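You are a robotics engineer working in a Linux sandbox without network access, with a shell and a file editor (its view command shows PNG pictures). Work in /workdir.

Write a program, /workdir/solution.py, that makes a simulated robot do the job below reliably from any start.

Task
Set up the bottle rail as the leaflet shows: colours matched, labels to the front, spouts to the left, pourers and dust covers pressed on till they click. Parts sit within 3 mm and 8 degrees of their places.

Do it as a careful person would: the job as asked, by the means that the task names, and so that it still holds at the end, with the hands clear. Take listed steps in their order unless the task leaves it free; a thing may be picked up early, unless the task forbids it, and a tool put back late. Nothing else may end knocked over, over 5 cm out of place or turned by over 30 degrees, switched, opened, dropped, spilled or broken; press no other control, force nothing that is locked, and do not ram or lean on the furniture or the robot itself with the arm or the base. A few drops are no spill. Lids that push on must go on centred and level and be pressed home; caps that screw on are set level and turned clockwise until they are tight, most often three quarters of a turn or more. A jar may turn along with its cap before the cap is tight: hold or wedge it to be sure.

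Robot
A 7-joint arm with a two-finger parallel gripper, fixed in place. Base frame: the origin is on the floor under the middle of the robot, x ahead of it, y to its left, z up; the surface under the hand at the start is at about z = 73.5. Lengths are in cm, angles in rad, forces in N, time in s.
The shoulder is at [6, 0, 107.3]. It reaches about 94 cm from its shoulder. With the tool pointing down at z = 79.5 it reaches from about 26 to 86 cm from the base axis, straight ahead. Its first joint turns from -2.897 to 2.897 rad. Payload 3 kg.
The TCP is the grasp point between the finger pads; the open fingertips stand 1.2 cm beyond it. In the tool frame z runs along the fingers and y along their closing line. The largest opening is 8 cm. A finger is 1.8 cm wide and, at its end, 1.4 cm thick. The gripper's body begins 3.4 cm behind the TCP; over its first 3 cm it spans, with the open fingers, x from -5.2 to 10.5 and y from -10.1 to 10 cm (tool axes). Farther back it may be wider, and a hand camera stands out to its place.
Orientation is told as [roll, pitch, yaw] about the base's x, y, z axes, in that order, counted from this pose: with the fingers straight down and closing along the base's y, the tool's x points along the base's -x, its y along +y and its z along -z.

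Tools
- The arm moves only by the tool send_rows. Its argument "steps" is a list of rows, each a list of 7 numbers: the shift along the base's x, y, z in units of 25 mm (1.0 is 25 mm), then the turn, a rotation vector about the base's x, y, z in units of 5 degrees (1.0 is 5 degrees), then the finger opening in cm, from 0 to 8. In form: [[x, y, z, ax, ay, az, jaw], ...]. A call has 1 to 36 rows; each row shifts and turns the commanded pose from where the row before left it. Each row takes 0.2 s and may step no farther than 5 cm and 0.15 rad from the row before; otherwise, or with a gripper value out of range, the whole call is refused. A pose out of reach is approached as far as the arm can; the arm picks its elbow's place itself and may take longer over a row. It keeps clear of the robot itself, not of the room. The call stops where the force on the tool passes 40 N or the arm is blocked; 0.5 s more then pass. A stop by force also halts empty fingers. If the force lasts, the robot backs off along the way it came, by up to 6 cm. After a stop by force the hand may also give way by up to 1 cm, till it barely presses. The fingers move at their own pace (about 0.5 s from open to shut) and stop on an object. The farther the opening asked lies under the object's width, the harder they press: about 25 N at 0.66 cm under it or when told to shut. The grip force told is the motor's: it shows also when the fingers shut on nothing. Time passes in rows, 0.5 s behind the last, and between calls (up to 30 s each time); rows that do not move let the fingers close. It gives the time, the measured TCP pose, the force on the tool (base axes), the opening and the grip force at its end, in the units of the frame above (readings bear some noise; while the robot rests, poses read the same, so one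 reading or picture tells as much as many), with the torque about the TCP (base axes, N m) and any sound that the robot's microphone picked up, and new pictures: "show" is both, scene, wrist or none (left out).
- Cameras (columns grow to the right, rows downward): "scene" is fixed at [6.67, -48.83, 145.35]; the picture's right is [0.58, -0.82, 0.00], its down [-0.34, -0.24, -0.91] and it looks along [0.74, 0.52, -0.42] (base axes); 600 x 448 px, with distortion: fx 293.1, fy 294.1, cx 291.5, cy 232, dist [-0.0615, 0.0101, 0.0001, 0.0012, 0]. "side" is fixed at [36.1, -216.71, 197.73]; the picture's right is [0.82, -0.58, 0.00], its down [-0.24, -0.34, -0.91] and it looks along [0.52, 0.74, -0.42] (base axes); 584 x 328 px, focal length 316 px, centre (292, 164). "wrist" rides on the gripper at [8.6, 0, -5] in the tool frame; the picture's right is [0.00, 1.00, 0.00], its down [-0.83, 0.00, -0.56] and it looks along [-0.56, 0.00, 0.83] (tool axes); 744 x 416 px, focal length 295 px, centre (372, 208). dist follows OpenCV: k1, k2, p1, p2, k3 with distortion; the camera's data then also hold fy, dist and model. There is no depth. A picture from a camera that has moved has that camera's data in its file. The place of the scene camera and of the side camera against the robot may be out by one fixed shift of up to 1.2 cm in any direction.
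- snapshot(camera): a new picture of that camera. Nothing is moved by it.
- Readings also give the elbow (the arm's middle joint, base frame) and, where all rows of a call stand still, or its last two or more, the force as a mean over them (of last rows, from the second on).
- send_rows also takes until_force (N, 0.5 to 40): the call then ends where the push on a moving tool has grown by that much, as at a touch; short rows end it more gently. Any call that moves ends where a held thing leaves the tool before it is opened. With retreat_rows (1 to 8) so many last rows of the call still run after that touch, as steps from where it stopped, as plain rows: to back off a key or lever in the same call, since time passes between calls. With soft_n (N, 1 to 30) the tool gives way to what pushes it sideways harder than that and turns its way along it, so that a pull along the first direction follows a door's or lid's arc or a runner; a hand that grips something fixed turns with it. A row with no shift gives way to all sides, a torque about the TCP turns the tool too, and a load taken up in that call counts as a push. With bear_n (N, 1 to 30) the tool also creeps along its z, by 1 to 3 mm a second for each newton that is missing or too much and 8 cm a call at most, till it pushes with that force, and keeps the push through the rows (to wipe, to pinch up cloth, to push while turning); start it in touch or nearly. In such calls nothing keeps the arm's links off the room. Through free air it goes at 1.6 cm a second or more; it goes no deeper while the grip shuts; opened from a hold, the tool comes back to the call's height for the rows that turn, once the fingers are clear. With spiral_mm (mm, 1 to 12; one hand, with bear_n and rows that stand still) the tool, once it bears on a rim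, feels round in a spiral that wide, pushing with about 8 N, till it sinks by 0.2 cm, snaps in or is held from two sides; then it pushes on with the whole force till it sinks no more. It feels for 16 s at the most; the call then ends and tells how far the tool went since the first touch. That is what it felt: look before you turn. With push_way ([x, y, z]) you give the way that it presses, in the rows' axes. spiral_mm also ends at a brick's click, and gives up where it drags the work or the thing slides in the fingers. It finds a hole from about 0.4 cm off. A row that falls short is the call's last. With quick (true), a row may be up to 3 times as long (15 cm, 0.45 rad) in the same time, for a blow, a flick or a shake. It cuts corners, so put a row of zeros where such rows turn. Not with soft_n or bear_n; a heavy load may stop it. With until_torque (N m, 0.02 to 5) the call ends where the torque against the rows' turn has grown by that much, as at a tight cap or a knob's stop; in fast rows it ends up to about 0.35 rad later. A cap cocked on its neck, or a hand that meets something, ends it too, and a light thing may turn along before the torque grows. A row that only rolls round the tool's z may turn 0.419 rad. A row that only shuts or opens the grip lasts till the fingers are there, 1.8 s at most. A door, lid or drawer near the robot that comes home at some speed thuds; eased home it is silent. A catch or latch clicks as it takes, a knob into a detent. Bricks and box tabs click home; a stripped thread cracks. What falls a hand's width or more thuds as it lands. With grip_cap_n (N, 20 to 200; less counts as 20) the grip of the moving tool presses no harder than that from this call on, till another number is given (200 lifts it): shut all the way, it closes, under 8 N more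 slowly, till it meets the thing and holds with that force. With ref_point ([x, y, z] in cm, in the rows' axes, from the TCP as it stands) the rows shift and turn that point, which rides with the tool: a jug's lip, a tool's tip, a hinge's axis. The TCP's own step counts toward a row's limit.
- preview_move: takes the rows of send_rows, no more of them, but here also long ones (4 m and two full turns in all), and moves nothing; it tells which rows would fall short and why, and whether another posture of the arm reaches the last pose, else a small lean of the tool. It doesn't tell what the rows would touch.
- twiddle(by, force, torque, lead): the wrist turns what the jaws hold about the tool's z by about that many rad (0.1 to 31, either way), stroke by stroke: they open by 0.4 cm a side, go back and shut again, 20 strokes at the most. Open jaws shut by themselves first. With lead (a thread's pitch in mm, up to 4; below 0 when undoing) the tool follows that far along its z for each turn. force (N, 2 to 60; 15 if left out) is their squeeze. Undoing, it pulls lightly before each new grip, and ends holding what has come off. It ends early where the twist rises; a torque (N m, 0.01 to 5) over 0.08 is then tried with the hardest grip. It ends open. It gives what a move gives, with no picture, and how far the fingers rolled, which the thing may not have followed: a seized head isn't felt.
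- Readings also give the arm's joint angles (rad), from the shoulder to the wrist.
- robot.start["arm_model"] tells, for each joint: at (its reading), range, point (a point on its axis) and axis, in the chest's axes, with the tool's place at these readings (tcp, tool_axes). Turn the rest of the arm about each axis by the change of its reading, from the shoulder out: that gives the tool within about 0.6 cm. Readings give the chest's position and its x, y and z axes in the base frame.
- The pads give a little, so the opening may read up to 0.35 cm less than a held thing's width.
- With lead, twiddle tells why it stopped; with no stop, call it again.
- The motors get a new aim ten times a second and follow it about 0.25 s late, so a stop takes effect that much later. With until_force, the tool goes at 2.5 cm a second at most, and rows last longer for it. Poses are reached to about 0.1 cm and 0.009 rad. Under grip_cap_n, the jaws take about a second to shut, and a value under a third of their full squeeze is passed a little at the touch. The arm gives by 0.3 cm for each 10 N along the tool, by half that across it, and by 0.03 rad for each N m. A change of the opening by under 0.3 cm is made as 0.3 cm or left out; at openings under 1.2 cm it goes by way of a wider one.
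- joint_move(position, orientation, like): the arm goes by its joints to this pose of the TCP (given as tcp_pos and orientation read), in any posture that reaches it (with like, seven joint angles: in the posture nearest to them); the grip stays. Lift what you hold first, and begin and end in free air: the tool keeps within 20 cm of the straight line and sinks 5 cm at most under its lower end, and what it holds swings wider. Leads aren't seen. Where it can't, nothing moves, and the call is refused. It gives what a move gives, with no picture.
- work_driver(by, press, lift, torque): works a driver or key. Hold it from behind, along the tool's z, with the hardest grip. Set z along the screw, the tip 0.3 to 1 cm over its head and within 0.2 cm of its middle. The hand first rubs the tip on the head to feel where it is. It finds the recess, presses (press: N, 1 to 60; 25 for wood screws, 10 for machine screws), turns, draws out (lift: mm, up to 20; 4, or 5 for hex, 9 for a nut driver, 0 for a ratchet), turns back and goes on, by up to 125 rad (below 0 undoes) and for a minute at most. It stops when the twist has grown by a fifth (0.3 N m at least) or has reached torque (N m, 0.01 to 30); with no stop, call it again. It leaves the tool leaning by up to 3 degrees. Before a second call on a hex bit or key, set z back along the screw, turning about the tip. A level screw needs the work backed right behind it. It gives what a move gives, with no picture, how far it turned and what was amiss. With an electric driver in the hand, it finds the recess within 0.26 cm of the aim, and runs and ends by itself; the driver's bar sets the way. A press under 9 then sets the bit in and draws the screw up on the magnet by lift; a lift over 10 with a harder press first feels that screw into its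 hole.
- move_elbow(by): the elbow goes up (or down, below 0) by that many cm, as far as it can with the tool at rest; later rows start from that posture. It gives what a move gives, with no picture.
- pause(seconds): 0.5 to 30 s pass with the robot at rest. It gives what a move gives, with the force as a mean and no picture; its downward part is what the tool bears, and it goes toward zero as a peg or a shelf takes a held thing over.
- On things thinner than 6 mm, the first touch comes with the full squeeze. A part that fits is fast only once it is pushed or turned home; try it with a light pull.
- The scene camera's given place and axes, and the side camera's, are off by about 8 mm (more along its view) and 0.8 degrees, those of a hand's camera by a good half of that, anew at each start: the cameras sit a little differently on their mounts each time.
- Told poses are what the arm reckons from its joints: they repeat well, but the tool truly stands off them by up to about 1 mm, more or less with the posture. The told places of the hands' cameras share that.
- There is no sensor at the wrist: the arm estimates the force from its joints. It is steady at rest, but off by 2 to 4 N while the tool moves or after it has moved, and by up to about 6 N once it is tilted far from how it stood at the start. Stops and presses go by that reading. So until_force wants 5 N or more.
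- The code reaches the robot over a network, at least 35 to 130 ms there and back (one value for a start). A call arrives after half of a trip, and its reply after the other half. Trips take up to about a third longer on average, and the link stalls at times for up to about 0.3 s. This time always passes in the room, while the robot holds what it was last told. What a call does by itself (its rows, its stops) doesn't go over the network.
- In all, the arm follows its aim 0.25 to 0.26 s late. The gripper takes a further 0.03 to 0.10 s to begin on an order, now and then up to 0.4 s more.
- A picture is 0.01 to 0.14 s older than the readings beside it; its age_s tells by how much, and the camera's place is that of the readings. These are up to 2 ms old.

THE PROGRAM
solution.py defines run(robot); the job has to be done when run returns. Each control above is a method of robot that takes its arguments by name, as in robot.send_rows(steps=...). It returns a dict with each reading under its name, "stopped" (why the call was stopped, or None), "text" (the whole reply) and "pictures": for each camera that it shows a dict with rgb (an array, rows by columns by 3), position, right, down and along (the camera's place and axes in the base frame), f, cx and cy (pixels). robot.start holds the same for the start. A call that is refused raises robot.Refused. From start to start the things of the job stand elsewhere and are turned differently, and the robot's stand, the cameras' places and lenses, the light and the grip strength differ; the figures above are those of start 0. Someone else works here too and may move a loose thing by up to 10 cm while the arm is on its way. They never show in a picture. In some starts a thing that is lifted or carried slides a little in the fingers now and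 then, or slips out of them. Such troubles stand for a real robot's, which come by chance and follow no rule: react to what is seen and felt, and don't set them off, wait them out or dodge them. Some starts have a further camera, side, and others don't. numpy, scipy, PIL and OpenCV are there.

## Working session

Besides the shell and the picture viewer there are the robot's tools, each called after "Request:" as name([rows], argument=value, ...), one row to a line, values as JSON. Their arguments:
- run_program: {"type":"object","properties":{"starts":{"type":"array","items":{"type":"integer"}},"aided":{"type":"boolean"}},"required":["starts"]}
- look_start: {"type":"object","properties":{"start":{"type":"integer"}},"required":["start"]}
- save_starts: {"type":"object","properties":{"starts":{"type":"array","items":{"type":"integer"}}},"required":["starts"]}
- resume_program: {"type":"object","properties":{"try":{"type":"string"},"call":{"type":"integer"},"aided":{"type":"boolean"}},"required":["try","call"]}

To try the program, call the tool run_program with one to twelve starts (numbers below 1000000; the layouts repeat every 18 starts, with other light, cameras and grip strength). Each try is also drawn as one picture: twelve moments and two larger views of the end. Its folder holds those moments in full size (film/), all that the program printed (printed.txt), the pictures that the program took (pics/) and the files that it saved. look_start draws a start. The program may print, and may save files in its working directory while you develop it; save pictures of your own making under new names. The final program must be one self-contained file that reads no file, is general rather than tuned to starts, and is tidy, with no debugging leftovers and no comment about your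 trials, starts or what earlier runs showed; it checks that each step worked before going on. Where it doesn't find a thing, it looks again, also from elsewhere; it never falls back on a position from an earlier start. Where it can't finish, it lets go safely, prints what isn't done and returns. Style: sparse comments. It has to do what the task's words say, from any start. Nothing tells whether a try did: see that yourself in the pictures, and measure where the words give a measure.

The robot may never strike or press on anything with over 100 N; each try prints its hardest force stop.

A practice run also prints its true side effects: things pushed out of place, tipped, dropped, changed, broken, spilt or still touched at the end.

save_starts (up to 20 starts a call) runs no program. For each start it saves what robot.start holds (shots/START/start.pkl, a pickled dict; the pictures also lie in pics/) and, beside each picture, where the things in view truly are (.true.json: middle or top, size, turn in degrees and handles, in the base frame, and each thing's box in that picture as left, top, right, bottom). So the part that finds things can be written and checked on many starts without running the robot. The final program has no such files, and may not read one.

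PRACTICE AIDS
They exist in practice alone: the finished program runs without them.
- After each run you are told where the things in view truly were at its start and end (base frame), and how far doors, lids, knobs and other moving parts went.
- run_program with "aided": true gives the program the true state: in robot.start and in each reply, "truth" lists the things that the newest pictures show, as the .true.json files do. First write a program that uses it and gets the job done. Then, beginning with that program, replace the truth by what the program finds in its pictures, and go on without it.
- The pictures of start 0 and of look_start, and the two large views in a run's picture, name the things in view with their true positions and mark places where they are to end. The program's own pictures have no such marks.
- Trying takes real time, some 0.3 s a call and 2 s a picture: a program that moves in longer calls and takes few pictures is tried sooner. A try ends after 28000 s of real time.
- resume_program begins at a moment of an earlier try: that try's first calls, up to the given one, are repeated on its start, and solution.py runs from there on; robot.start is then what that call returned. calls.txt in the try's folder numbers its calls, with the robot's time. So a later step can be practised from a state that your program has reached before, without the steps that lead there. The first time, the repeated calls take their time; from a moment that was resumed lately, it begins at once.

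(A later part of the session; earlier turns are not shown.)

```bash
cd /workdir; cat src/e_arm.py src/f_plan.py
```

```text
# ---------------------------------------------------------------- the arm

class Trouble(Exception):
    """A step went wrong; a fresh look and another go may cure it."""


class FellShort(Trouble):
    """The arm only came near a pose."""


def raised(T, by):
    return pose(T[:3, 3] + by * Z, T[:3, :3])


def lean_and_yaw(T):
    """Splits a hand orientation; the yaw is counted so that it never passes the last joint's stop."""
    axis = np.cross(-Z, T[:3, 2])
    lean = unit(axis) * math.degrees(math.atan2(norm(axis), -T[2, 2]))
    yaw = heading((spin(lean, -1) @ T[:3, :3] @ DOWN)[:, 0])
    return lean, wrap(yaw, heading(T[:3, 3] - SHOULDER) + 45)


def line(a, b, step=4.0):
    """Poses from a (left out) to b, one for each row."""
    (lean_a, yaw_a), (lean_b, yaw_b) = lean_and_yaw(a), lean_and_yaw(b)
    shift, lean, yaw = b[:3, 3] - a[:3, 3], lean_b - lean_a, yaw_b - yaw_a
    n = math.ceil(max(1, norm(shift) / step, math.hypot(norm(lean), yaw) / 7))
    return [pose(a[:3, 3] + shift * t, spin(lean_a + lean * t, 1) @ tool(yaw_a + yaw * t))
            for t in np.arange(1, n + 1) / n]


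def joints_of(T):
    """Flange, wrist and raised elbow for this hand pose, seen from the shoulder."""
    flange = T[:3, 3] - FLANGE * T[:3, 2] - SHOULDER
    wrist = flange - WRIST_OFFSET * unit(flange - (flange @ T[:3, 2]) * T[:3, 2])
    span, way = min(norm(wrist), STRETCH), unit(wrist)
    along = (UPPER_ARM ** 2 + span ** 2 - FOREARM ** 2) / (2 * span)
    return flange, wrist, along * way + math.sqrt(max(UPPER_ARM ** 2 - along ** 2, 0)) * unit(Z - way[2] * way)


def in_reach(T, spare=0.1):
    """Rough test of the arm's stretch and of the stops of its wrist joints."""
    _, wrist, elbow = joints_of(T)
    out, forearm = unit(wrist * [1, 1, 0]), wrist - elbow
    bend = math.degrees(math.atan2(forearm[2], forearm @ out) - math.atan2(T[2, 2], T[:3, 2] @ out))
    return (22 < norm(wrist) < STRETCH - spare and bend > -14
            and abs(lean_and_yaw(T)[1] - heading(T[:3, 3] - SHOULDER) - 50) < 149 - 9 * spare)


def drawn_in(T):
    """The pose, brought nearer to the robot if it would stretch the arm."""
    excess = norm(joints_of(T)[1]) - (STRETCH - 1.5)
    return pose(T[:3, 3] - 1.15 * max(excess, 0) * unit((T[:3, 3] - SHOULDER) * [1, 1, 0]), T[:3, :3])


class Arm:
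    def __init__(self, robot):
        self.robot, self.jaw, self.clicked = robot, 8.0, False
        self.load = None  # the thing in the fingers, in the hand's frame
        self.mount, self.gains = np.zeros(6), USUAL_GAINS
        self.read(robot.start)

    def read(self, reply):
        self.T = pose(reply['tcp_pos'], Rot.from_euler('xyz', reply['orientation']).as_matrix() @ DOWN)
        self.opening, self.force, self.joints = reply['opening'], np.array(reply['wrist_force']), reply['joint angles']
        self.clicked |= any(word in str(reply.get('heard')) for word in ('snap', 'click'))

    @property
    def empty(self):
        return self.opening < 0.2

    def rows(self, poses):
        return [[*map(float, (b[:3, 3] - a[:3, 3]) / 2.5),
                 *map(float, Rot.from_matrix(b[:3, :3] @ a[:3, :3].T).as_rotvec(degrees=True) / 5), float(self.jaw)]
                for a, b in zip([self.T] + poses, poses)]

    def follow(self, poses, **options):
        """Sends the poses as rows; False if a touch stopped the arm on the way."""
        rows = self.rows(poses)
        for i in range(0, len(rows), 36):
            try:
                reply = self.robot.send_rows(steps=rows[i:i + 36], **options)
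            except self.robot.Refused as refusal:
                raise Trouble(f'a move was refused: {refusal}')
            self.read(reply)
            if self.load and self.empty:
                raise Trouble('it slipped out of the fingers')
            if any(key.startswith('out of reach') for key in reply):
                raise FellShort('a pose was out of reach')
            if reply['stopped']:
                return False
        return True

    def go(self, poses):
        if not self.follow(poses):
            raise Trouble('the arm was stopped on its way')

    def move(self, T):
        self.go(line(self.T, T) + [T])

    def exactly(self, T):
        for _ in range(3):
            self.move(T)
            if np.less(distance(self.T, T), (0.04, 0.25)).all():
                break

    def feel(self, T, force=6.0, step=0.3):
        """Goes toward T; True if it touched something first."""
        return not self.follow(line(self.T, T, step), until_force=force)

    def grip(self, opening):
        self.jaw = min(max(opening, 0.0), 8.0)
        self.follow([self.T])

    @property
    def wound_up(self):
        """Shoulder and wrist can drift into their mirrored postures, where they soon meet their stops."""
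        return abs(self.joints[2]) > 1.6 or abs(self.joints[4]) > 1.6 and self.joints[5] < 0

    def unwind(self):
        for position in HIGH_UP:
            with contextlib.suppress(self.robot.Refused):
                self.read(self.robot.joint_move(position=position, orientation=[0.0] * 3, like=EASY_POSTURE))
                break

    def hand_for(self, goal):
        return goal @ np.linalg.inv(self.load.T)

    def look(self):
        picture = self.robot.snapshot(camera='wrist')['pictures']['wrist']
        return View(picture, self.T, self.opening).adjust(self.mount, self.gains)

    def can_reach(self, *stops):
        poses = [T for a, b in zip((self.T,) + stops, stops) for T in line(a, b, 40)[3::4] + [b]]
        try:
            return 'every row is in reach' in self.robot.preview_move(steps=self.rows(poses))
        except self.robot.Refused:
            return False


# ---------------------------------------------------------------- room for the arm

# The work place in the rail's frame. A column is: middle x and y, half sizes x and y, radius round that, top.
BOARD = dict(middle=(-10.3, 0.0), half=(16.5, 43.0), thickness=0.9)
RAIL_TUB_BIN = np.array([(0, 0, 3.4, 14.1, 0, 4.7), (-11.3, 56.2, 13.6, 10, 1.4, 9.1), (-4.3, -53, 8.3, 8.3, 0, 8)])
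RAIL_FOOT_AND_CLOTH = np.array([(0, 0, 5, 14, 0, 0.4), (-11.2, 59, 13, 10, 0, 16)])
HOLDERS = np.array([(x, y, 0, 0, 1.62, 1.8) for x, y in ((-20.8, 13), (-19.3, 20.5), (-19.3, 28), (-19.3, 35.5))])
LEAFLET = dict(foot=8.4, slope=0.6, top=26.0)
# Cylinders along each part's axis: from, to, radius.
BULK = {'bottle': ((0, 12.3, 2.7), (12.3, 16.5, 1.35)), 'ring': ((-0.6, 0.6, 2.1),),
        'pourer': ((-2.1, -0.5, 0.9), (-0.5, 0.6, 1.6), (0.6, 2.6, 0.5), (2.6, 5.1, 1.05)), 'cover': ((0, 5.1, 1.55),)}


def over_board(points, margin=0.0):
    return (abs(points[..., :2] - BOARD['middle']) < np.add(BOARD['half'], margin)).all(-1)


class Area:
    """Where loose things may lie: on the board, and up to a margin beside it on the table."""

    def __init__(self, site, margin):
        self.into, self.level, self.margin = np.linalg.inv(site), site[2, 3], margin

    def holds(self, point):
        p = place(self.into, point)
        taken = (abs(p[:2] - RAIL_TUB_BIN[:, :2]) < RAIL_TUB_BIN[:, 2:4] + RAIL_TUB_BIN[:, 4:5] + 0.3).all(1).any()
        return over_board(p, self.margin) and p[0] < LEAFLET['foot'] and not taken

    def under(self, point):
        return np.r_[point[:2], self.level - (0 if over_board(place(self.into, point)) else BOARD['thickness'])]


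def balls(radius, xs, ys, zs):
    points = corners(xs, ys, zs)
    return np.c_[points, np.full(len(points), radius)]


HAND_BODY = np.concatenate([
    balls(1.0, (-0.95, 0.95), np.linspace(-8.4, 8.4, 17), (-4.4,)),
    balls(2.1, (0,), np.linspace(-8.1, 8.1, 11), (-6.3, -8.3)), balls(3.1, (0,), (-4, 0, 4), (-8.5,)),
    balls(1.0, (-4.3,), (-1.3, 0, 1.3), (-5.4, -7.1)),
    balls(1.0, (9.2,), (-1.3, 0, 1.3), (-5.7, -6.6)), balls(1.3, (7.3,), (-1, 1), (-7.1,)), balls(1.6, (4.5,), (0,), (-9,)),
    balls(4.6, (0,), (0,), (-14,)), balls(3.2, (0,), (-6,), (-14,)), balls(6.0, (0,), (0,), (-19, -25))])
# Balls of the forearm: how far toward the elbow and to the left of the wrist, and radius.
FOREARM_BODY = np.array([(0, 0, 5.4), (0, 4, 5.4), (0, 8, 5.2), (7, 7.5, 4.2), (14, 6, 4.2), (20, 0, 6), (28, 0, 6)])


def thing_balls(kind, T):
    along = [(z, r) for low, high, r in BULK[kind] for inset in [min(0.6 * r, (high - low) / 2)]
             for z in np.linspace(low + inset, high - inset, math.ceil((high - low) / r))]
    return np.array([(*place(T, (0, 0, z)), r) for z, r in along])


def robot_balls(hand, opening, load=None):
    """The hand, its load and the forearm, the last for the ways in which the elbow may swing."""
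    w = opening / 2
    finger = np.concatenate([balls(0.15, (-0.75, 0, 0.75), (w + 0.15, w + 0.72, w + 1.3), (1.05, 0)),
                             *(balls(1.0, (0,), (w + 0.9 + 0.5 * k,), (-0.7 - 0.85 * k,)) for k in range(4))])
    own = np.r_[finger, finger * [1, -1, 1, 1], HAND_BODY]
    parts = [np.c_[place(hand, own[:, :3]), own[:, 3]]] + ([thing_balls(load.kind, hand @ load.T)] if load else [])
    flange, wrist, elbow = joints_of(hand)
    forearm = wrist - flange + FOREARM_BODY[:, :2] @ [unit(elbow - wrist), unit(np.cross(hand[:3, 2], wrist - flange))]
    swing = 1.1 * norm(np.cross(elbow, unit(wrist)))
    parts += [np.c_[SHOULDER + flange + forearm @ spin(hand[:3, 2], a), FOREARM_BODY[:, 2]] for a in (-swing, 0, swing)]
    return np.concatenate(parts)


class Room:
    """The furniture and the given things as obstacles."""

    def __init__(self, site, things):
        self.into = np.linalg.inv(site)
        columns = []
        for thing in things:
            T = self.into @ thing.T
            level = norm(T[:2, 2])
            for low, high, r in BULK[thing.kind]:
                for z in np.linspace(high, low, math.ceil((high - low) * level / 0.9 + 0.01)):
                    x, y, top = place(T, (0, 0, z))
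                    columns.append((x, y, 0, 0, r, top + r * level))
        self.columns = np.r_[RAIL_TUB_BIN, RAIL_FOOT_AND_CLOTH, HOLDERS, np.reshape(columns, (-1, 6))]

    def gap(self, body, floor=0.0):
        """Least distance of the balls to anything, where they are or anywhere straight above."""
        P, r, c = place(self.into, body[:, :3]), body[:, 3], self.columns
        side = abs(P[:, None, :2] - c[:, :2]) - c[:, 2:4]
        side = norm(np.maximum(side, 0)) + np.minimum(side.max(2), 0) - c[:, 4]
        over = P[:, 2:] - c[:, 5]
        to_columns = np.hypot(np.maximum(side, 0), np.maximum(over, 0)) + np.minimum(np.maximum(side, over), 0)
        to_leaflet = np.maximum(0.85 * (LEAFLET['foot'] + LEAFLET['slope'] * P[:, 2] - P[:, 0]), P[:, 2] - LEAFLET['top'])
        to_floor = P[:, 2] - floor + BOARD['thickness'] * ~over_board(P, r[:, None])
        to_floor += 1.0 * (r < 0.2)  # the pads are set close to it on purpose
        return (np.minimum(np.minimum(to_columns.min(1), to_leaflet), to_floor) - r).min()

    def risk(self, hand, opening):
        gap = self.gap(robot_balls(hand, opening)) if in_reach(hand) else -1
        return 4 * max(0.0, 1.3 - gap) ** 2 if gap > 0.15 else math.inf


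# ---------------------------------------------------------------- ways to take a thing

Grasp = collections.namedtuple('Grasp', 'cost hand opening width')
ROUND = range(0, 360, 10)


def strain(hand):
    """Cost of a hand that leans or is turned far from its easy posture."""
    lean, yaw = lean_and_yaw(hand)
    return norm(lean) / 30 + (max(0.0, abs(yaw - heading(hand[:3, 3] - SHOULDER) - 30) - 60) / 100) ** 2


def pad_depth(pitch):
    return 1.2 * math.cos(math.radians(pitch)) + 0.9 * abs(math.sin(math.radians(pitch)))


def seating_grasps(thing):
    """Holds with which the thing can be put on its seat."""
    if not thing.upright:  # the hand leans toward its top, and so the other way once it stands
        along, width = {'ring': (0.0, 4.2), 'pourer': (0.0, 3.2), 'cover': (3.5, 3.0)}[thing.kind]
        for lean, slack in itertools.product((45, 48), (1.6, 0.9)):
            R = tool(thing.direction, lean - thing.tilt)
            yield Grasp(1.6 - slack, pose(place(thing.T, (0, 0, along)) - 0.35 * R[:, 2], R), width + slack, width)
    elif thing.kind == 'ring':
        for yaw, pitch, slack in itertools.product(range(0, 360, 6), (0, 10, -10, 20, -20, 26, 31, -30, -38, -45), (1.4, 0.8)):
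            R = tool(yaw, pitch)
            for back in (0.1,) if abs(pitch) < 30 else (0.6, 1.2):
                middle = thing.p - back * np.r_[R[:2, 2], 0] + (pad_depth(pitch) - 0.42) * Z
                yield Grasp(1.4 - slack + back, pose(middle, R), 4.2 + slack, 4.2)
    elif thing.kind == 'pourer':
        for flip, off in itertools.product((0, 180), (0, 10, -10, 20, -20, 35, -35)):
            yield Grasp(abs(off) / 15, pose(place(thing.T, (-0.15, 0, 2.85)), tool(thing.direction + flip + off)), 2.6, 0.72)
    elif thing.kind == 'bottle':
        for off in ROUND:
            yield Grasp(abs(wrap(off)) / 200, pose(thing.p + 14.6 * Z, tool(thing.direction + 180 + off)), 5.5, 2.6)
    else:
        for yaw, slack in itertools.product(ROUND, (1.8, 1.0)):
            yield Grasp(1.8 - slack, pose(thing.p + 3.6 * Z, tool(yaw)), 3.0 + slack, 3.0)


def shifting_grasps(thing):
    """Holds for a thing that is only to be put down in a better place."""
    if thing.upright:
        yield from seating_grasps(thing)
        if thing.kind == 'ring':  # by its wall
            for yaw, pitch, side in itertools.product(ROUND, (0, 12, -12, 24, -24), (1.8, -1.8)):
                R = tool(yaw, pitch)
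                yield Grasp(1.0, pose(thing.p + side * R[:, 1] - 0.7 * np.r_[R[:2, 2], 0] + (pad_depth(pitch) - 0.42) * Z, R), 2.0, 0.6)
        return
    holds = {'ring': ((0, 4.2, 0),), 'pourer': ((0, 3.2, 0), (-1.9, 1.7, 0.6), (2.3, 0.72, 0.8)),
             'cover': ((2.8, 3.0, 0), (4.0, 3.0, 0.3), (1.6, 3.0, 0.3))}[thing.kind]
    for flip, pitch in itertools.product((0, 180), (0, 12, -12, 24, -24, -36)):
        for (along, width, cost), off, slack in itertools.product(holds, (0, 15, -15), (1.6, 0.9)):
            R = tool(thing.direction + flip + off, pitch)
            middle = place(thing.T, (0, 0, along)) - 0.35 * R[:, 2]
            middle[2] = max(middle[2], thing.p[2] - 1.3 + pad_depth(pitch))
            yield Grasp(cost + abs(off) / 20 + 1.6 - slack, pose(middle, R), width + slack + abs(off) / 30, width)
        if thing.kind == 'pourer':  # by the two faces of the collar
            for off in (0, 10, -10):
                R = spin(thing.T[:3, 1], thing.tilt - 90) @ tool(thing.direction + 90 + flip + off, pitch)
                yield Grasp(2 + abs(off) / 15, pose(thing.p - 2.3 * R[:, 2], R), 2.2 + abs(off) / 30, 1.04)
```

```bash
cd /workdir; cat src/a_geom.py src/b_view.py src/c_fit.py
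```

```text
"""Sets up the bottle rail: bottles, neck rings, pourers, dust covers. Lengths in cm, angles in degrees."""
import collections
import contextlib
import itertools
import math

import cv2
import numpy as np
from scipy.optimize import least_squares
from scipy.spatial.transform import Rotation as Rot

X, Y, Z = np.eye(3)
DOWN = np.diag([-1.0, 1.0, -1.0])
SHOULDER = np.array([6.0, 0.0, 107.3])
UPPER_ARM, FOREARM, WRIST_OFFSET, FLANGE = 32.66, 39.28, 8.8, 20.7
STRETCH = UPPER_ARM + FOREARM
HIGH_UP = ([64.0, 14.0, 112.0], [64.0, 14.0, 116.0], [60.0, 14.0, 116.0], [53.0, 14.0, 117.0])
EASY_POSTURE = [0.25, 0.3, 0.0, 1.5, 0.0, 1.3, 0.25]
CAMERA, CAMERA_WAY = np.array([8.6, 0.0, -5.0]), np.array([-0.56, 0.0, 0.83])
COLOURS = ('green', 'red', 'blue', 'yellow')


# ---------------------------------------------------------------- geometry

def spin(axis, angle):
    return Rot.from_rotvec(np.multiply(axis, angle), degrees=True).as_matrix()


def tool(yaw=0.0, pitch=0.0, roll=0.0):
    """Hand orientation. At yaw 0 the camera looks along +x; pitch swings the fingers that way."""
    return spin(Z, yaw) @ spin(Y, -pitch) @ spin(X, roll) @ DOWN


def pose(p, R=None):
    T = np.eye(4)
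    T[:3, 3] = p
    if R is not None:
        T[:3, :3] = R
    return T


def place(T, points):
    return np.asarray(points, float) @ T[:3, :3].T + T[:3, 3]


def wrap(angle, middle=0.0):
    return (angle - middle + 180) % 360 - 180 + middle


def heading(v):
    return math.degrees(math.atan2(v[1], v[0]))


def norm(v):
    return np.linalg.norm(v, axis=-1)


def unit(v):
    return v / (norm(v)[..., None] + 1e-12)


def ramp(x, low, high):
    return np.clip((x - low) / (high - low), 0, 1)


def corners(xs, ys, zs):
    return np.array(list(itertools.product(xs, ys, zs)), float)


def distance(a, b):
    """Shift and turn between two poses."""
    return norm(a[:3, 3] - b[:3, 3]), math.degrees(Rot.from_matrix(a[:3, :3].T @ b[:3, :3]).magnitude())


# ---------------------------------------------------------------- pictures

BOARD_TINT = np.array([0.11, 0.0, -0.21], np.float32)
USUAL_GAINS = np.array([0.92, 1.0, 1.13], np.float32)
# hue round the board's own colour, its spread, and the saturation at which the tone begins and is full
TONES = {'red': (0, 40, 0.2, 0.6), 'blue': (118, 35, 0.32, 0.54), 'green': (200, 42, 0.15, 0.45),
         'yellow': (267, 26, 0.16, 0.5), 'grey': (120, 40, 0.07, 0.2)}
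DARK_WIDTHS = {'dark': 25, 'dark and near': 75}  # pixels


class View:
    """A wrist picture with its camera."""

    def __init__(self, picture, hand, opening):
        self.rgb = picture['rgb']
        self.hand, self.opening = hand, opening
        self.f = picture['f']
        self.centre = np.array([picture['cx'], picture['cy']]) - 0.5
        self.size = np.array(self.rgb.shape[1::-1])
        u, _, vt = np.linalg.svd(np.array([picture['right'], picture['down'], picture['along']], float).T)
        self.told = pose(picture['position'], u @ vt)
        self.adjust(np.zeros(6), USUAL_GAINS)

    def adjust(self, mount, gains):
        T = self.told @ pose(mount[3:], Rot.from_rotvec(mount[:3]).as_matrix())
        self.o, self.A, self.gains, self.maps = T[:3, 3], T[:3, :3], gains, {}
        return self

    def px(self, points):
        q = (np.asarray(points, float) - self.o) @ self.A
        return q[..., :2] / np.maximum(q[..., 2:], 0.1) * self.f + self.centre

    def rays(self, uv):
        uv = (np.asarray(uv, float) - self.centre) / self.f
        return unit(uv @ self.A[:, :2].T + self.A[:, 2])

    def on_plane(self, uv, z):
        d = self.rays(uv)
        return self.o + d * (z - self.o[2]) / np.minimum(d[..., 2:], -1e-3)

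    def sample(self, name, uv):
        uv = np.asarray(uv, np.float32)
        grid = uv if uv.ndim == 3 else uv.reshape(-1, 1, 2)
        out = cv2.remap(self.packed(name), grid, None, cv2.INTER_LINEAR)
        return out.reshape(uv.shape[:-1] + out.shape[2:]) / np.float32(256)

    def sees(self, points):
        return self.sample('open', self.px(points).clip(-9, 9999)) > 0.99

    def packed(self, name):
        if name not in self.maps:
            self.maps[name] = (self.make(name) * 256.0).astype(np.uint16)
        return self.maps[name]

    def map(self, name):
        return self.packed(name) / np.float32(256)

    def make(self, name):
        if name == 'image':
            return cv2.GaussianBlur(self.rgb.astype(np.float32), (0, 0), 0.6)
        if name == 'log':
            return np.log(self.map('image') * self.gains + 5)
        if name == 'open':
            mask = np.zeros(self.rgb.shape[:2], np.uint8)
            mask[2:-2, 2:-2] = 1
            w = self.opening / 2
            tip = corners((-1.0, 1.05), (w - 0.1, w + 1.65), (-0.7, 1.3))
            shank = np.r_[corners((-1.1, 1.1), (w + 0.7, w + 1.7), (-0.5,)),
                          corners((-1.4, 1.4), (w + 1.3, w + 3.8), (-3.6,))]
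            for part, side in itertools.product((tip, shank), (1, -1)):
                uv = self.px(place(self.hand, part * [1, side, 1]))
                cv2.fillConvexPoly(mask, cv2.convexHull(uv.round().astype(np.int32)), 0)
            return mask
        L = self.make('log')
        if name in DARK_WIDTHS:
            light = L.max(2)
            around = cv2.morphologyEx(light, cv2.MORPH_CLOSE, np.ones((DARK_WIDTHS[name],) * 2, np.uint8))
            return ramp(around - light, 0.2, 0.8)
        u, v = L[..., 0] - L[..., 1] - BOARD_TINT[0], L[..., 2] - L[..., 1] - BOARD_TINT[2]
        hue, spread, low, high = TONES[name]
        off = abs(wrap(np.degrees(np.arctan2(v, u)) - hue))
        return ramp(np.hypot(u, v), low, high) * ramp(off, spread + 6, spread - 6)


def calibrate(views):
    """Turn and shift of the camera on its mount, from features that the views share."""
    sift = cv2.SIFT_create(contrastThreshold=0.015, enable_precise_upscale=True)
    features = []
    for view in views:
        keys, codes = sift.detectAndCompute(cv2.cvtColor(view.rgb, cv2.COLOR_RGB2GRAY),
                                            view.map('open').astype(np.uint8))
        if len(keys) > 20:
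            features.append((view, view.rays([k.pt for k in keys]) @ view.A,
                             np.sqrt(codes / codes.sum(1, keepdims=True))))
    told = np.array([view.told for view, _, _ in features])
    pairs = []
    for (i, (_, a, code_a)), (j, (_, b, code_b)) in itertools.combinations(enumerate(features), 2):
        if norm(told[i, :3, 3] - told[j, :3, 3]) > 4:
            pairs += [(i, j, *a[m.queryIdx], *b[m.trainIdx]) for m, n in cv2.BFMatcher().knnMatch(code_a, code_b, k=2)
                      if m.distance < 0.75 * n.distance]

    def meet(mount, pairs):
        T = told @ pose(mount[3:], Rot.from_rotvec(mount[:3]).as_matrix())
        Ta, Tb = T[pairs[:, 0].astype(int)], T[pairs[:, 1].astype(int)]
        a = np.einsum('nij,nj->ni', Ta[:, :3, :3], pairs[:, 2:5])
        b = np.einsum('nij,nj->ni', Tb[:, :3, :3], pairs[:, 5:8])
        base = Tb[:, :3, 3] - Ta[:, :3, 3]
        n, ta, tb = np.cross(a, b), np.cross(base, a), np.cross(base, b)
        miss = views[0].f * (base * n).sum(1) / np.hypot(norm(ta), norm(tb))
        return miss, np.minimum((ta * n).sum(1), (tb * n).sum(1)) / ((n * n).sum(1) + 1e-12)

    mount, pairs = np.zeros(6), np.array(pairs).reshape(-1, 8)
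    miss, depth = meet(mount, pairs)
    pairs = pairs[(abs(miss) < 25) & (depth > 12) & (depth < 80)]
    key = (pairs[:, 0] * len(views) + pairs[:, 1]).astype(int)
    count = np.bincount(key)[key]
    pairs, weight = pairs[count >= 6], np.minimum(1, np.sqrt(30 / count[count >= 6]))
    if len(pairs) < 100:
        return mount
    for scale in (3, 1, 0.3):
        def residual(mount):
            miss = meet(mount, pairs)[0] / scale
            return weight * np.sign(miss) * np.sqrt(np.log1p(miss ** 2))
        mount = least_squares(residual, mount, x_scale=[0.01] * 3 + [1] * 3).x
    return mount


# ---------------------------------------------------------------- shapes and their fit to pictures

PITCH = 7.0
LABEL = dict(r=2.7, low=4.85, high=10.0, half=74.5)
SPOUT = np.array([(-0.24, 0, 1.3, 0.4), (-0.24, 0, 2.71, 0.4), (0.74, 0, 4.9, 0.28)])  # foot, knee, tip; radius last
TAG = dict(front=3.35, low=1.07, high=4.12, half=2.9)


class Shape:
    """Surfaces of revolution, each from (r, z) to (r, z), with the tone it shows (or None)."""

    def __init__(self):
        self.faces, self.box = [], np.zeros((0, 3))

    def turned(self, tone, *profile):
        for (r0, z0), (r1, z1) in zip(profile, profile[1:]):
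            self.faces.append((tone, r0, z0, r1, z1, np.zeros(3), None))
            r = max(r0, r1)
            self.box = np.r_[self.box, corners((-r, r), (-r, r), (z0, z1))]
        return self

    def patch(self, tone, r, low, high, half, axis=(0, 0, 0)):
        """Part of a cylinder that faces +x and shows from outside only."""
        self.faces.append((tone, r, low, r, high, np.array(axis, float), math.cos(math.radians(half))))
        a = math.radians(half)
        self.box = np.r_[self.box, corners((r * math.cos(a), r), (-r * math.sin(a), r * math.sin(a)), (low, high)) + axis]
        return self

    def cast(self, origin, rays):
        """Distance along each ray to the first face, and that face's number (-1 for none)."""
        depth, face = np.full(len(rays), np.inf), np.full(len(rays), -1)
        dx, dy, dz = rays.T
        for i, (_, r0, z0, r1, z1, axis, cos) in enumerate(self.faces):
            ox, oy, oz = origin - axis
            if z0 == z1:
                t = (z0 - oz) / (dz + 1e-12)
                hits = [(t, abs(np.hypot(ox + t * dx, oy + t * dy) - (r0 + r1) / 2) <= abs(r1 - r0) / 2)]
            else:
                slope = (r1 - r0) / (z1 - z0)
                r, dr = r0 + slope * (oz - z0), slope * dz
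                a, b = dx * dx + dy * dy - dr * dr + 1e-12, ox * dx + oy * dy - r * dr
                square = b * b - a * (ox * ox + oy * oy - r * r)
                root, hits = np.sqrt(abs(square)), []
                for t in ((-b - root) / a, (-b + root) / a)[:1 if cos else 2]:
                    ok = (square > 0) & (abs(oz + t * dz - (z0 + z1) / 2) <= abs(z1 - z0) / 2)
                    hits.append((t, ok & (ox + t * dx >= r0 * cos) if cos else ok))
            for t, ok in hits:
                ok = ok & (t > 0) & (t < depth)
                depth[ok], face[ok] = t[ok], i
        return depth, face


def rail_shape(order):
    """Origin under the rail's middle; its tags face +x and count as patches of very wide cylinders."""
    shape, r = Shape(), 400.0
    for i, colour in enumerate(order):
        shape.patch(colour, r, TAG['low'], TAG['high'], math.degrees(TAG['half'] / r),
                    (TAG['front'] - r, (i - 1.5) * PITCH, 0))
    return shape


def bottle_shape(colour):
    """Origin under the bottle; the label faces +x."""
    return Shape().patch(colour, **LABEL)


def ring_shape(colour):
    return Shape().turned(colour, (1.5, -0.6), (2.08, -0.6), (2.08, 0.6), (1.5, 0.6), (1.5, -0.6))


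def pourer_shape(colour, cork=None):
    """Origin in the collar's middle; the spout rises along +z and bends toward +x."""
    return (Shape().turned(cork, (0, -2.03), (0.82, -2.03), (0.82, -0.52))
            .turned(colour, (0.82, -0.52), (1.57, -0.52), (1.57, 0.48), (1.15, 0.48))
            .turned(None, (1.15, 0.48), (1.15, 0.8), (0.9, 1.1), (0.38, 1.1), (0.36, 2.6)))


def cover_shape(wall=None, top='grey', rim='dark'):
    """Origin in the middle of the open end."""
    return (Shape().turned(rim, (1.35, 0), (1.52, 0), (1.52, 0.56), (1.4, 0.56))
            .turned(wall, (1.4, 0.56), (1.4, 4.85), (1.22, 5.1)).turned(top, (1.22, 5.1), (0, 5.1)))


def outline(shape, T, view):
    """Per tone: points on the edges that the shape should show, their pixels and outward normals."""
    box = view.px(place(T, shape.box))
    low, high = np.maximum(box.min(0) - 4, 0), np.minimum(box.max(0) + 4, view.size - 1)
    if (high - low).min() < 8:
        return
    step = max(1.2, math.sqrt((high - low).prod()) / 50)
    grid = np.stack(np.meshgrid(*(np.arange(a, b, step) for a, b in zip(low, high))), -1)
    origin = (view.o - T[:3, 3]) @ T[:3, :3]
    tones = [face[0] for face in shape.faces] + [None]

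    def cast(uv):
        return shape.cast(origin, view.rays(uv) @ T[:3, :3])

    faces = cast(grid.reshape(-1, 2))[1].reshape(grid.shape[:2])
    for tone in sorted(set(tones) - {None}):
        own = np.array([t == tone for t in tones])
        mask = own[faces]
        ends = [(grid[a][mask[a] & ~mask[b]], grid[b][mask[a] & ~mask[b]])
                for s, t in ((np.s_[1:], np.s_[:-1]), (np.s_[:, 1:], np.s_[:, :-1])) for a, b in ((s, t), (t, s))]
        inner, outer = (np.concatenate(e) for e in zip(*ends))
        if not len(inner):
            continue
        for _ in range(3):
            middle = (inner + outer) / 2
            within = own[cast(middle)[1]][:, None]
            inner, outer = np.where(within, middle, inner), np.where(within, outer, middle)
        uv = (inner + outer) / 2
        depth = cast(np.r_[inner, outer])[0].reshape(2, -1).min(0)
        soft = cv2.GaussianBlur(mask.astype(np.float32), (0, 0), 1.2)
        slope = np.dstack(np.gradient(soft)[::-1])
        normal = -cv2.remap(slope, ((uv - low) / step).astype(np.float32)[:, None], None, cv2.INTER_LINEAR)[:, 0]
        ok = (norm(normal) > 0.03) & (view.sample('open', uv) > 0.99)
        if ok.any():
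            yield tone, (view.o + view.rays(uv) * depth[:, None])[ok], uv[ok], unit(normal[ok])


def find_edges(view, tone, uv, normal, reach):
    """How far along each normal the tone ends, in pixels, and how clearly."""
    s = np.arange(-reach - 2, reach + 2.1, 0.5)
    line = uv[:, None] + s[:, None] * normal[:, None]
    total = np.cumsum(view.sample(tone, line), 1)
    drop = (2 * total[:, 4:-4] - total[:, :-8] - total[:, 8:]) / 4
    s = s[4:-4] + 0.25
    best = (drop * (1 - 0.4 * (s / (reach + 1)) ** 2)).argmax(1)
    shift, clear = s[best], drop[np.arange(len(uv)), best]
    if reach <= 3:
        s = np.arange(-2.5, 2.6, 0.5)
        colours = view.sample('image', uv[:, None] + (shift[:, None] + s)[..., None] * normal[:, None])
        span = colours[:, :1] - colours[:, -1:]
        steps = np.maximum(-(np.diff(colours, axis=1) * span).sum(2), 0) ** 2 + 1e-6
        shift = shift + (steps * (s[1:] - 0.25)).sum(1) / steps.sum(1)
    return shift, clear


def fit(shape, T, views, freedom, reaches=(6, 4, 3, 2), frame=None):
    """Moves the shape onto its edges in the views. freedom: spread of shift and turn, in the frame if given.
    Gives the pose, and how many edge points were expected and how many were met."""
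    spread = np.r_[freedom[:3], np.radians(freedom[3:])]
    moved, counts = np.zeros(6), (0, 0)
    for reach in reaches:
        axes, pivot = (np.eye(3), T[:3, 3]) if frame is None else (frame[:3, :3], frame[:3, 3])
        rows = []
        for view in views:
            for tone, points, uv, normal in outline(shape, T, view):
                shift, clear = find_edges(view, tone, uv, normal, reach)
                q = (points - view.o) @ view.A
                g = np.c_[normal, -(normal * q[:, :2]).sum(1) / q[:, 2]] * view.f / q[:, 2:] @ view.A.T
                rows.append(np.c_[g @ axes, np.cross(points - pivot, g) @ axes, shift, clear])
        if not rows:
            return T, (0, 0)
        rows = np.concatenate(rows)
        J, shift, trust = rows[:, :6] * spread, rows[:, 6], ramp(rows[:, 7], 0.1, 0.5)
        x = np.zeros(6)
        for scale in np.geomspace(reach, reach / 4, 5):
            w = 0.1 * trust / (1 + ((shift - J @ x) / scale) ** 2) ** 2
            x = np.linalg.solve(J.T * w @ J + np.eye(6), J.T * w @ shift - moved)
        moved += x
        turn = Rot.from_rotvec(axes @ (x * spread)[3:]).as_matrix()
        T = pose(pivot + axes @ (x * spread)[:3] - turn @ pivot, turn) @ T
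        counts = len(rows), ((abs(shift - J @ x) < max(1.2, reach / 4)) & (trust > 0.4)).sum()
    return T, counts


def merit(counts):
    return counts[1] / (counts[0] + 25)
```

```bash
cd /workdir; cat src/d_find.py; cat dev/hook.py; cat dev/build.sh; cat dev/rep.sh; ls runs | tail -30
```

```text
# ---------------------------------------------------------------- finding things

SLIDE, SLIDE_TURN = (1, 1, 0, 0, 0, 0), (1, 1, 0, 0, 0, 25)
WIDE = (12, 8, 5, 3, 2)
# How each part can rest: the tilt of its axis, and the height of its origin.
RESTS = {'bottle': {0: 0.0}, 'ring': {0: 0.6, 90: 2.08}, 'pourer': {0: 2.3, 66: 1.64, 90: 1.6, 114: 1.64},
         'cover': {0: 0.0, 90: 1.52}}


class Thing:
    def __init__(self, kind, colour, T, score=0.5, support=0.0):
        self.kind, self.colour, self.T = kind, colour, T
        self.score, self.support, self.sure = score, support, True

    @property
    def p(self):
        return self.T[:3, 3]

    @property
    def tilt(self):
        return math.degrees(math.atan2(norm(self.T[:2, 2]), self.T[2, 2]))

    @property
    def upright(self):
        return self.tilt < 45

    @property
    def direction(self):
        """Where its front faces or, if it lies, where its top points."""
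        return heading(self.T[:3, 0 if self.upright else 2])

    @property
    def shape(self):
        if self.kind == 'pourer':
            return pourer_shape(self.colour, None if self.upright else 'dark')
        if self.kind == 'cover':
            return cover_shape() if self.upright else cover_shape('grey', None)
        return {'bottle': bottle_shape, 'ring': ring_shape}[self.kind](self.colour)

    @property
    def middle(self):
        return place(self.T, self.shape.box.mean(0))

    def refit(self, views, reaches=(6, 4, 3, 2), freedom=None):
        freedom = freedom or (SLIDE_TURN if self.kind == 'bottle' or not self.upright else SLIDE)
        T, counts = fit(self.shape, self.T, views, freedom, reaches)
        return Thing(self.kind, self.colour, T, merit(counts), counts[1] - 0.3 * counts[0])


def resting(kind, colour, ground, tilt=0, direction=0):
    return Thing(kind, colour, pose(ground + RESTS[kind][tilt] * Z, spin(Z, direction) @ spin(Y, tilt)))


def fallen(kind, colour, ground, directions=range(0, 360, 45)):
    return [resting(kind, colour, ground, tilt, a) for tilt in RESTS[kind] if tilt for a in directions]


def blobs(view, tone, z, least=0.8, most=45):
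    """Middles of the patches of that tone, taken to lie at height z; sizes in cm2."""
    mask = cv2.morphologyEx(((view.map(tone) > 0.5) * view.map('open')).astype(np.uint8), cv2.MORPH_CLOSE, np.ones((5, 5)))
    _, _, stats, middles = cv2.connectedComponentsWithStats(mask)
    points = view.on_plane(middles[1:], z)
    depth = (points - view.o) @ view.A[:, 2]
    area = stats[1:, cv2.CC_STAT_AREA] * (depth / view.f) ** 2
    return points[(area > least) & (area < most) & (stats[1:, cv2.CC_STAT_AREA] > 25) & (norm(points - view.o) < 48)]


def seeds(views, tone, z, within, gap=1.5, **sizes):
    groups = []
    for point in (p for view in views for p in blobs(view, tone, z, **sizes) if within(p)):
        near = [g for g in groups if norm(np.mean(g, 0) - point) < gap]
        if near:
            near[0].append(point)
        else:
            groups.append([point])
    return [np.mean(g, 0) for g in groups]


def nearest(views, point, count):
    seeing = [v for v in views if v.sees(point + corners((-1, 1), (-1, 1), (0,))).mean() > 0.7]
    return sorted(seeing, key=lambda v: norm(v.o - point))[:count]


def settle(guesses, views, count=4, keep=3):
    """Fits a few guesses at one thing roughly, the best of them finely, and gives the winner."""
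    views = nearest(views, np.mean([g.middle for g in guesses], 0), count)
    rough = sorted((g.refit(views, WIDE[:2]) for g in guesses), key=lambda g: -g.support)
    return max((g.refit(views, WIDE[1:]) for g in rough[:keep]), key=lambda g: g.support)


def find_rail(views, floor):
    """The rail's pose, the order of its tags, and the score."""
    best = None, None, 0.0
    for view in views:
        for tags in itertools.product(*(blobs(view, c, floor + 2.6, least=2.5) for c in COLOURS)):
            order = np.argsort([-p[1] for p in tags])
            tags = np.array(tags)[order]
            along = (tags[3] - tags[0]) / 3
            if abs(norm(along) - PITCH) < 1.0 and norm(np.diff(tags, axis=0) - along).max() < 1.2:
                R = spin(Z, heading(along) - 90)
                names = [COLOURS[i] for i in order]
                T = pose([*(tags.mean(0) - TAG['front'] * R[:, 0])[:2], floor], R)
                T, counts = fit(rail_shape(names), T, [view], (1, 1, 1, 0, 0, 5), WIDE)
                if merit(counts) > best[2]:
                    best = T, names, merit(counts)
    return best


def distinct(things, area):
    """The things that were seen well, best first, without those that overlap a better one."""
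    kept = []
    for thing in sorted(things, key=lambda t: -t.score):
        if thing.score > 0.36 and area.holds(thing.p) and all(norm(thing.middle - t.middle) > 2.6 for t in kept):
            kept.append(thing)
    return kept


def find_bottles(views, colour, area):
    found = []
    for p in seeds(views, colour, area.level + 7.4, area.holds, gap=2.5, least=2):
        guesses = [resting('bottle', colour, area.under(p - 2.3 * spin(Z, a)[:, 0]), 0, a) for a in range(0, 360, 45)]
        found.append(settle(guesses, views, 5))
    return sorted((t for t in found if t.score > 0.36 and area.holds(t.p)), key=lambda t: -t.support)


def find_rings_and_pourers(views, colour, area):
    found = []
    for p in seeds(views, colour, area.level + 1.4, area.holds):
        here = [settle([resting(kind, colour, area.under(p))], views) for kind in ('ring', 'pourer')]
        for kind, enough in (('pourer', 0.7), ('ring', 0.45)):
            if max(t.score for t in here) < enough:
                here.append(settle(fallen(kind, colour, area.under(p)), views))
        found += here
    return distinct(found, area)


def find_covers(views, area):
    found = [settle([resting('cover', None, area.under(p))], views)
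             for p in seeds(views, 'grey', area.level + 4.6, area.holds, gap=1.0, least=2.5)]
    for p in seeds(views, 'grey', area.level + 2.0, area.holds, least=4):
        if all(norm(t.p - p) > 3 for t in found if t.score > 0.5):
            found.append(settle([resting('cover', None, area.under(p) - 2.8 * spin(Z, a)[:, 0], 90, a)
                                 for a in range(0, 360, 45)], views))
    return distinct(found, area)


def spout_match(view, p, angles):
    """How well the outline of an upright pourer's spout shows in the view, for each way that it might bend."""
    turns = Rot.from_rotvec(np.outer(angles, Z), degrees=True).as_matrix()
    points = p + np.einsum('aij,nj->ani', turns, SPOUT[:, :3])
    uv, r = view.px(points), (SPOUT[:, 3] * view.f / ((points - view.o) @ view.A[:, 2]))[..., None]
    edges, normals, lengths = [], [], []
    for i, count in enumerate((5, 14)):
        t, step = np.linspace(0.1, 0.95, count)[:, None], uv[:, i + 1, None] - uv[:, i, None]
        along = unit(step)
        across = along[..., ::-1] * [1, -1]
        for side in (across, -across):
            edges.append(uv[:, i, None] + t * step + side * (r[:, i, None] * (1 - t) + r[:, i + 1, None] * t))
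            normals.append(side + 0 * t)
            lengths.append(norm(step) / count + 0 * t[:, 0])
    tube, sight = points[:, 2] - points[:, 1], points[:, 2] - view.o
    flat = abs((unit(tube) * unit(sight)).sum(1))[:, None, None]
    a = np.radians([-50, -25, 0, 25, 50])[:, None]
    edges.append(uv[:, 2:] + r[:, 2:] * (flat * np.cos(a) * along + np.sin(a) * across))
    normals.append(unit(np.cos(a) * along + flat * np.sin(a) * across))
    lengths.append(0.6 * r[:, 2] + 0 * a[:, 0])
    edges, normals, lengths = (np.concatenate(parts, 1) for parts in (edges, normals, lengths))
    best = -np.inf
    for shift in itertools.product(np.arange(-1.5, 1.6, 0.5), (-1.5, 0, 1.5)):
        light = [view.sample('log', edges + shift + normals * d) for d in (-1.0, 1.0, 2.0, 4.0)]
        edge, beyond = (np.tanh(norm(light[i] - light[i + 1]) / 0.25) for i in (0, 2))
        match = ((edge - 0.7 * beyond - 0.15) * lengths * view.sample('open', edges)).sum(1) / 100
        best = np.maximum(best, match - 0.015 * norm(shift) ** 2)
    return best


def spout_direction(views, p):
    """Which way the spout of an upright pourer bends, and by how much that beats other ways."""
    angles = np.arange(0, 360, 2.0)
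    score = sum(spout_match(view, p, angles) for view in views)
    off = wrap(angles - angles[score.argmax()])
    weight = np.maximum(score - 0.9 * score.max(), 0) * (abs(off) < 20) + 1e-9
    return angles[score.argmax()] + weight @ off / weight.sum(), score.max() - score[abs(off) > 25].max()




# ================= debug hook
import pickle, time as _time
np.set_printoptions(precision=2, suppress=True, linewidth=200)
_D = dict(views=[], truth=[], calls=0, tag='', job=None)
_NAMES = dict(green='gin', red='rum', blue='vodka', yellow='tequila')
_F = open('log.txt', 'w'); _P = open('png.pkl', 'wb')
def _log(*a): print(f"[{_D['calls']} v{len(_D['views'])}]", *a, file=_F, flush=True)
_print = print
def print(*a, **k):
    if k: _print(*a, **k)
    else: _log('>>', *a, f"o{_D['job'].arm.opening:.2f}" if 'grip missed' in a[0] else '')
class _Spy:
    def __init__(s, r): s._r = r; s.start = r.start; s.Refused = r.Refused
    def __getattr__(s, n):
        f = getattr(s._r, n)
        def g(**k):
            r = f(**k); _D['calls'] += 1
            if r.get('truth') and n == 'snapshot': _D['truth'] = r['truth']
            if n != 'preview_move' and n != 'snapshot':
                _D.setdefault('joints', []).append([_D['calls'], *r['tcp_pos'], *r['orientation'], *r['joint angles'], *r['elbow']])
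                odd = [x for x in r if x.startswith('out of') or 'leant' in x]
                if (r['stopped'] and 'until_force' not in k) or odd or (r.get('heard') and r.get('heard') != 'snap') or (r['stopped'] and 'changed by as much' not in r['stopped']):
                    _log('   !', n, (r['stopped'] or '')[:160], odd, r.get('heard'), r['tcp_pos'], 'F', r['wrist_force'], 'o', r['opening'], np.array(r['joint angles']) if odd else '')
            if n == 'preview_move' and 'would fall short' in r: _log('   preview:', r['would fall short'][:110])
            return r
        return g
def _true(kind, colour, T):
    name = {'bottle': _NAMES.get(colour), 'ring': f'{colour} neck', 'pourer': f'{colour} pourer', 'cover': 'cover'}[kind]
    m = place(T, (0, 0, dict(bottle=8.25, ring=0, pourer=1.5, cover=2.55)[kind]))
    c = [t for t in _D['truth'] if name in t['name']]
    if not c: return ''
    t = min(c, key=lambda t: norm(m - t['centre']))
    o = f"err {m - t['centre']} tilt {t['tilt']}"
    if kind == 'bottle': o += f" dyaw {wrap(heading(T[:3, 0]) - t['yaw'] + 90):.0f}"
    if kind == 'pourer' and t['tilt'] < 20: o += f" dyaw {wrap(heading(T[:3, 0]) - t['yaw'] - 180):.0f}"
    return o
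def _th(t): return 'None' if t is None else f"{t.colour or ''} {t.kind} {t.p} {t.direction:.0f}{'' if t.upright else f'L{t.tilt:.0f}'} m{t.score:.2f}{'' if t.sure else '?'} {_true(t.kind, t.colour, t.T)}"
def _hand(T):
    lean, yaw = lean_and_yaw(T); return f'{T[:3, 3]} yaw {yaw:.0f} pitch {math.degrees(math.asin(-T[2, 0])):.0f}'
def _wrap(cls, name, after):
    f = getattr(cls, name)
    def g(s, *a, **k):
        r = f(s, *a, **k); after(s, r, *a); return r
    setattr(cls, name, g)
def _looked(s, v):
    j = _D['job']
    pickle.dump(cv2.imencode('.png', v.rgb)[1], _P); _P.flush()
    _D['views'].append(dict(told=v.told, f=v.f, centre=v.centre, hand=v.hand, opening=v.opening, truth=_D['truth'], call=_D['calls'],
                            load=s.load and (s.load.kind, s.load.colour, s.load.T.copy())))
_wrap(Arm, 'look', _looked)
_wrap(Arm, 'unwind', lambda s, r: _log('   ! unwound', np.array(s.joints), s.T[:3, 3]))
_wrap(Job, 'survey', lambda s, r: _log('site', s.site[:3, 3], f'{heading(s.site[:3, 0]):.2f}', 'mount', np.degrees(s.arm.mount[:3]), s.arm.mount[3:], len(s.loose), 'things'))
_wrap(Job, 'search', lambda s, r, v, *k: (not k or len(k) == 1) and _log('search', ' '.join(f"{str(t.colour)[0]}{t.kind[0]}({t.p[0]:.0f},{t.p[1]:.0f}{'' if t.upright else f'L{t.tilt:.0f}'}|{t.score:.2f})" for t in s.loose)))
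_wrap(Job, 'inspect', lambda s, r, t: _log('inspect', _th(r[0])))
_wrap(Job, 'plan', lambda s, r, *a: _log('  plan', r and f'{_hand(r[0].hand)} open {r[0].opening:.1f} -> {_hand(r[1] @ np.linalg.inv(a[0].T) @ r[0].hand)}'))
_wrap(Job, 'pick', lambda s, r, *a: _log('  picked', s.arm.opening, 'held', s.arm.load.p))
_cl = Job.check_load
def _check(s):
    l = s.arm.load; T0 = l.T.copy(); r = _cl(s); d = l.T @ np.linalg.inv(T0)
    _log('  load', _true(l.kind, l.colour, s.arm.T @ l.T), '| moved', d[:3, 3], Rot.from_matrix(d[:3, :3]).as_rotvec(degrees=True).round(1), f'm{r:.2f}'); return r
Job.check_load = _check
_f = Arm.feel
def _feel(s, T, *a):
    r = _f(s, T, *a); _D.setdefault('feels', []).append(f'{s.T[2, 3]:.2f}{"*" if r else ""}({s.force[0]:.0f},{s.force[1]:.0f},{s.force[2]:.0f})'); return r
Arm.feel = _feel
def _flush(name):
    def g(s, r, *a): _log('  ' + name, 'click' if s.arm.clicked else '', ' '.join(_D.get('feels', []))); _D['feels'] = []
    return g
for _n in ('insert', 'press', 'put_down'): _wrap(Job, _n, _flush(_n))
_wrap(Job, 'pick', lambda *a: _D.update(feels=[]))
_wrap(Job, '__init__', lambda s, *a: _D.update(job=s))
_states = {}
def _keep(s, *a): _states[_D['calls']] = pickle.dumps(dict(site=s.site, order=s.order, mount=s.arm.mount, gains=s.arm.gains, firm=s.firm, twist=s.twist, jaw=s.arm.jaw,
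    loose=[(t.kind, t.colour, t.T) for t in s.loose], seated={k: (t.kind, t.colour, t.T) for k, t in s.seated.items()}))
_wrap(Job, 'survey', _keep); _wrap(Job, 'persist', lambda s, r, *a: (_keep(s), _log('==', a[0].__name__, *a[1:], r)))
_run = run
def run(robot):
    t0 = _time.process_time()
    try: _run(_Spy(robot))
    finally:
        j = _D['job']; _log(f'cpu {_time.process_time() - t0:.0f}')
        pickle.dump(dict(views=_D['views'], mount=j.arm.mount, gains=j.arm.gains, site=j.site, states=_states, joints=np.array(_D.get('joints', []))), open('log.pkl', 'wb'))
#!/bin/bash
# build.sh [hook]: joins the sources into solution.py
cd /workdir; cat src/[a-z]_*.py > dev/sol.py; cp dev/sol.py solution.py; [ -n "$1" ] && cat "$1" >> solution.py; true
#!/bin/bash
# rep.sh PREFIX: odd events of the runs
for r in /workdir/runs/$1*; do echo "## $(basename $r) $(grep -o 'cpu.*' $r/log.txt) $(grep -c 'rail is set up' $r/log.txt)"; grep -n ">>\|  !\|preview" $r/log.txt | grep -v "The rail is set up" | sed 's/; the commanded pose is now the measured one//; s/send_rows//; s/  */ /g' | cut -c1-${2:-170} | head -${3:-14}; done
021_start116
021_start117
021_start118
021_start119
021_start120
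021_start123
021_start125
022_start108
022_start110
022_start127
022_start129
022_start132
022_start134
022_start136
022_start138
022_start141
022_start142
023_start110
023_start146
023_start149
023_start152
023_start153
023_start157
023_start158
023_start160
023_start161
023_start166
024_start153
025_start153
026_start153
```

```bash
cd /workdir; ls runs/023_start146 runs/023_start146/film | head -40; cat runs/023_start146/printed.txt | head -30; tail -40 runs/023_start146/log.txt | cut -c1-200; ls dev
```

```text
runs/023_start146:
calls.txt
film
film.png
log.pkl
log.txt
pics
png.pkl
printed.txt
solution.py

runs/023_start146/film:
00_0s.png
01_41s.png
02_97s.png
03_149s.png
04_211s.png
05_267s.png
06_384s.png
07_478s.png
08_660s.png
09_907s.png
10_1006s.png
11_1156s.png
[590 v124]   press click 96.42(2,0,6) 96.40(3,0,11) 96.38(3,-0,16) 96.29(2,-1,18)
[594 v125] inspect  cover [71.56 34.38 92.65] -21 m0.41 err [-0.14 -0.12  0.2 ] tilt 0
[594 v125] == advance cover green True
[598 v127] inspect  cover [50.98  5.94 74.59] 0 m0.42 err [-0.02 -0.06  0.24] tilt 0
[599 v127]   plan [50.98  5.94 78.19] yaw 30 pitch -0 open 4.8 -> [71.71 27.31 96.29] yaw 30 pitch -0
[610 v128]   picked 3.07 held [0.01 0.02 3.65]
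[612 v129]   load err [-0.09 -0.05  0.2 ] tilt 0 | moved [-0.01 -0.01  0.06] [ 1.3 -0.5 -0.1] m0.56
[618 v129]   insert  98.43(1,-1,2) 97.42(2,-1,2) 96.51*(1,-1,3)
[626 v129]   press click 96.49(0,0,8) 96.47(2,0,11) 96.45(1,-0,16) 96.36(-1,-2,19)
[630 v130] inspect  cover [71.57 27.28 92.65] 0 m0.41 err [-0.13 -0.12  0.2 ] tilt 0
[630 v130] == advance cover red True
[634 v132] inspect  cover [50.93 -1.02 74.59] 0 m0.40 err [-0.07 -0.02  0.24] tilt 0
[635 v132]   plan [50.93 -1.02 78.19] yaw 30 pitch -0 open 4.8 -> [71.73 20.46 96.29] yaw 30 pitch -0
[646 v133]   picked 3.07 held [ 0.04 -0.07  3.61]
[648 v134]   load err [-0.06 -0.13  0.17] tilt 0 | moved [-0.02  0.    0.06] [ 0.3 -0.6 -0.1] m0.61
[654 v134]   insert  98.43(3,-1,2) 97.29(1,-1,3) 96.44*(1,-1,3)
[662 v134]   press click 96.43(0,-1,7) 96.41(1,-1,13) 96.41(-0,-1,17) 96.34(-2,-2,20)
[666 v135] inspect  cover [71.68 20.43 92.61] 0 m0.40 err [-0.12 -0.07  0.16] tilt 0
[666 v135] == advance cover blue True
[670 v137] inspect  cover [50.98 -8.01 74.59] 0 m0.45 err [-0.02 -0.01  0.24] tilt 0
[671 v137]   plan [50.98 -8.01 78.19] yaw 0 pitch -0 open 4.8 -> [71.69 13.47 96.29] yaw 91 pitch -0
[680 v138]   picked 3.1 held [-0.    0.02  3.61]
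[682 v139]   load err [-0.03 -0.01  0.18] tilt 0 | moved [-0.04 -0.01  0.05] [ 1.2 -0.8 -0. ] m0.60
[688 v139]   insert  98.36(3,-1,2) 97.45(1,0,2) 96.46*(0,-1,2)
[696 v139]   press click 96.45(1,-2,5) 96.42(2,-2,11) 96.41(2,-2,15) 96.33(2,-3,20)
[700 v140] inspect  cover [71.55 13.41 92.56] 91 m0.45 err [-0.05 -0.09  0.11] tilt 0
[700 v140] == advance cover yellow True
[704 v142] inspect green bottle [71.6  34.54 75.19] -179 m0.79 err [-0.1   0.04  0.24] tilt 0 dyaw 2
[705 v142]   plan [71.6  34.54 96.39] yaw 30 pitch -0 open 4.8 -> [71.8  34.46 96.29] yaw 30 pitch -0
[716 v143]   picked 3.01 held [-0.01  0.04  3.62]
[725 v145] inspect green bottle [71.79 34.49 75.19] -179 m0.79 err [-0.11  0.09  0.24] tilt 0 dyaw 2
[725 v145] == true_up bottle green True
[729 v147] inspect red bottle [71.66 27.48 75.19] -179 m0.74 err [-0.04  0.08  0.24] tilt 0 dyaw 2
[729 v147] == true_up bottle red True
[733 v149] inspect blue bottle [71.75 20.59 75.12] -179 m0.80 err [-0.05  0.09  0.17] tilt 0 dyaw 1
[733 v149] == true_up bottle blue True
[737 v151] inspect yellow bottle [71.62 13.53 75.15] -180 m0.81 err [0.02 0.03 0.2 ] tilt 0 dyaw 0
[737 v151] == true_up bottle yellow True
[740 v152] >> The rail is set up. 
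[740 v152] cpu 45
M0.pkl
M1.pkl
M10.pkl
M12.pkl
M14.pkl
M15.pkl
M16.pkl
M17.pkl
M2.pkl
M3.pkl
M4.pkl
M5.pkl
M6.pkl
M7.pkl
M8.pkl
M9.pkl
base.py
build.sh
cal.pkl
cal1.py
calib0.py
chk.py
col.py
covers.pkl
data.py
drift.py
ed.py
hist.py
hook.py
hook2.py
jo.py
lay.pkl
lay.py
lg.py
loads.pkl
m0.py
p.sh
par.sh
rep.sh
resume.py
show.py
show.sh
sol.py
sp.py
sp2.py
sp3.py
sp4.py
t1.py
t10.py
t11.py
t12.py
t2.py
t3.py
t4.py
t5.py
t6.py
t7.py
t8.py
t9.py
tri.py
x1.py
```

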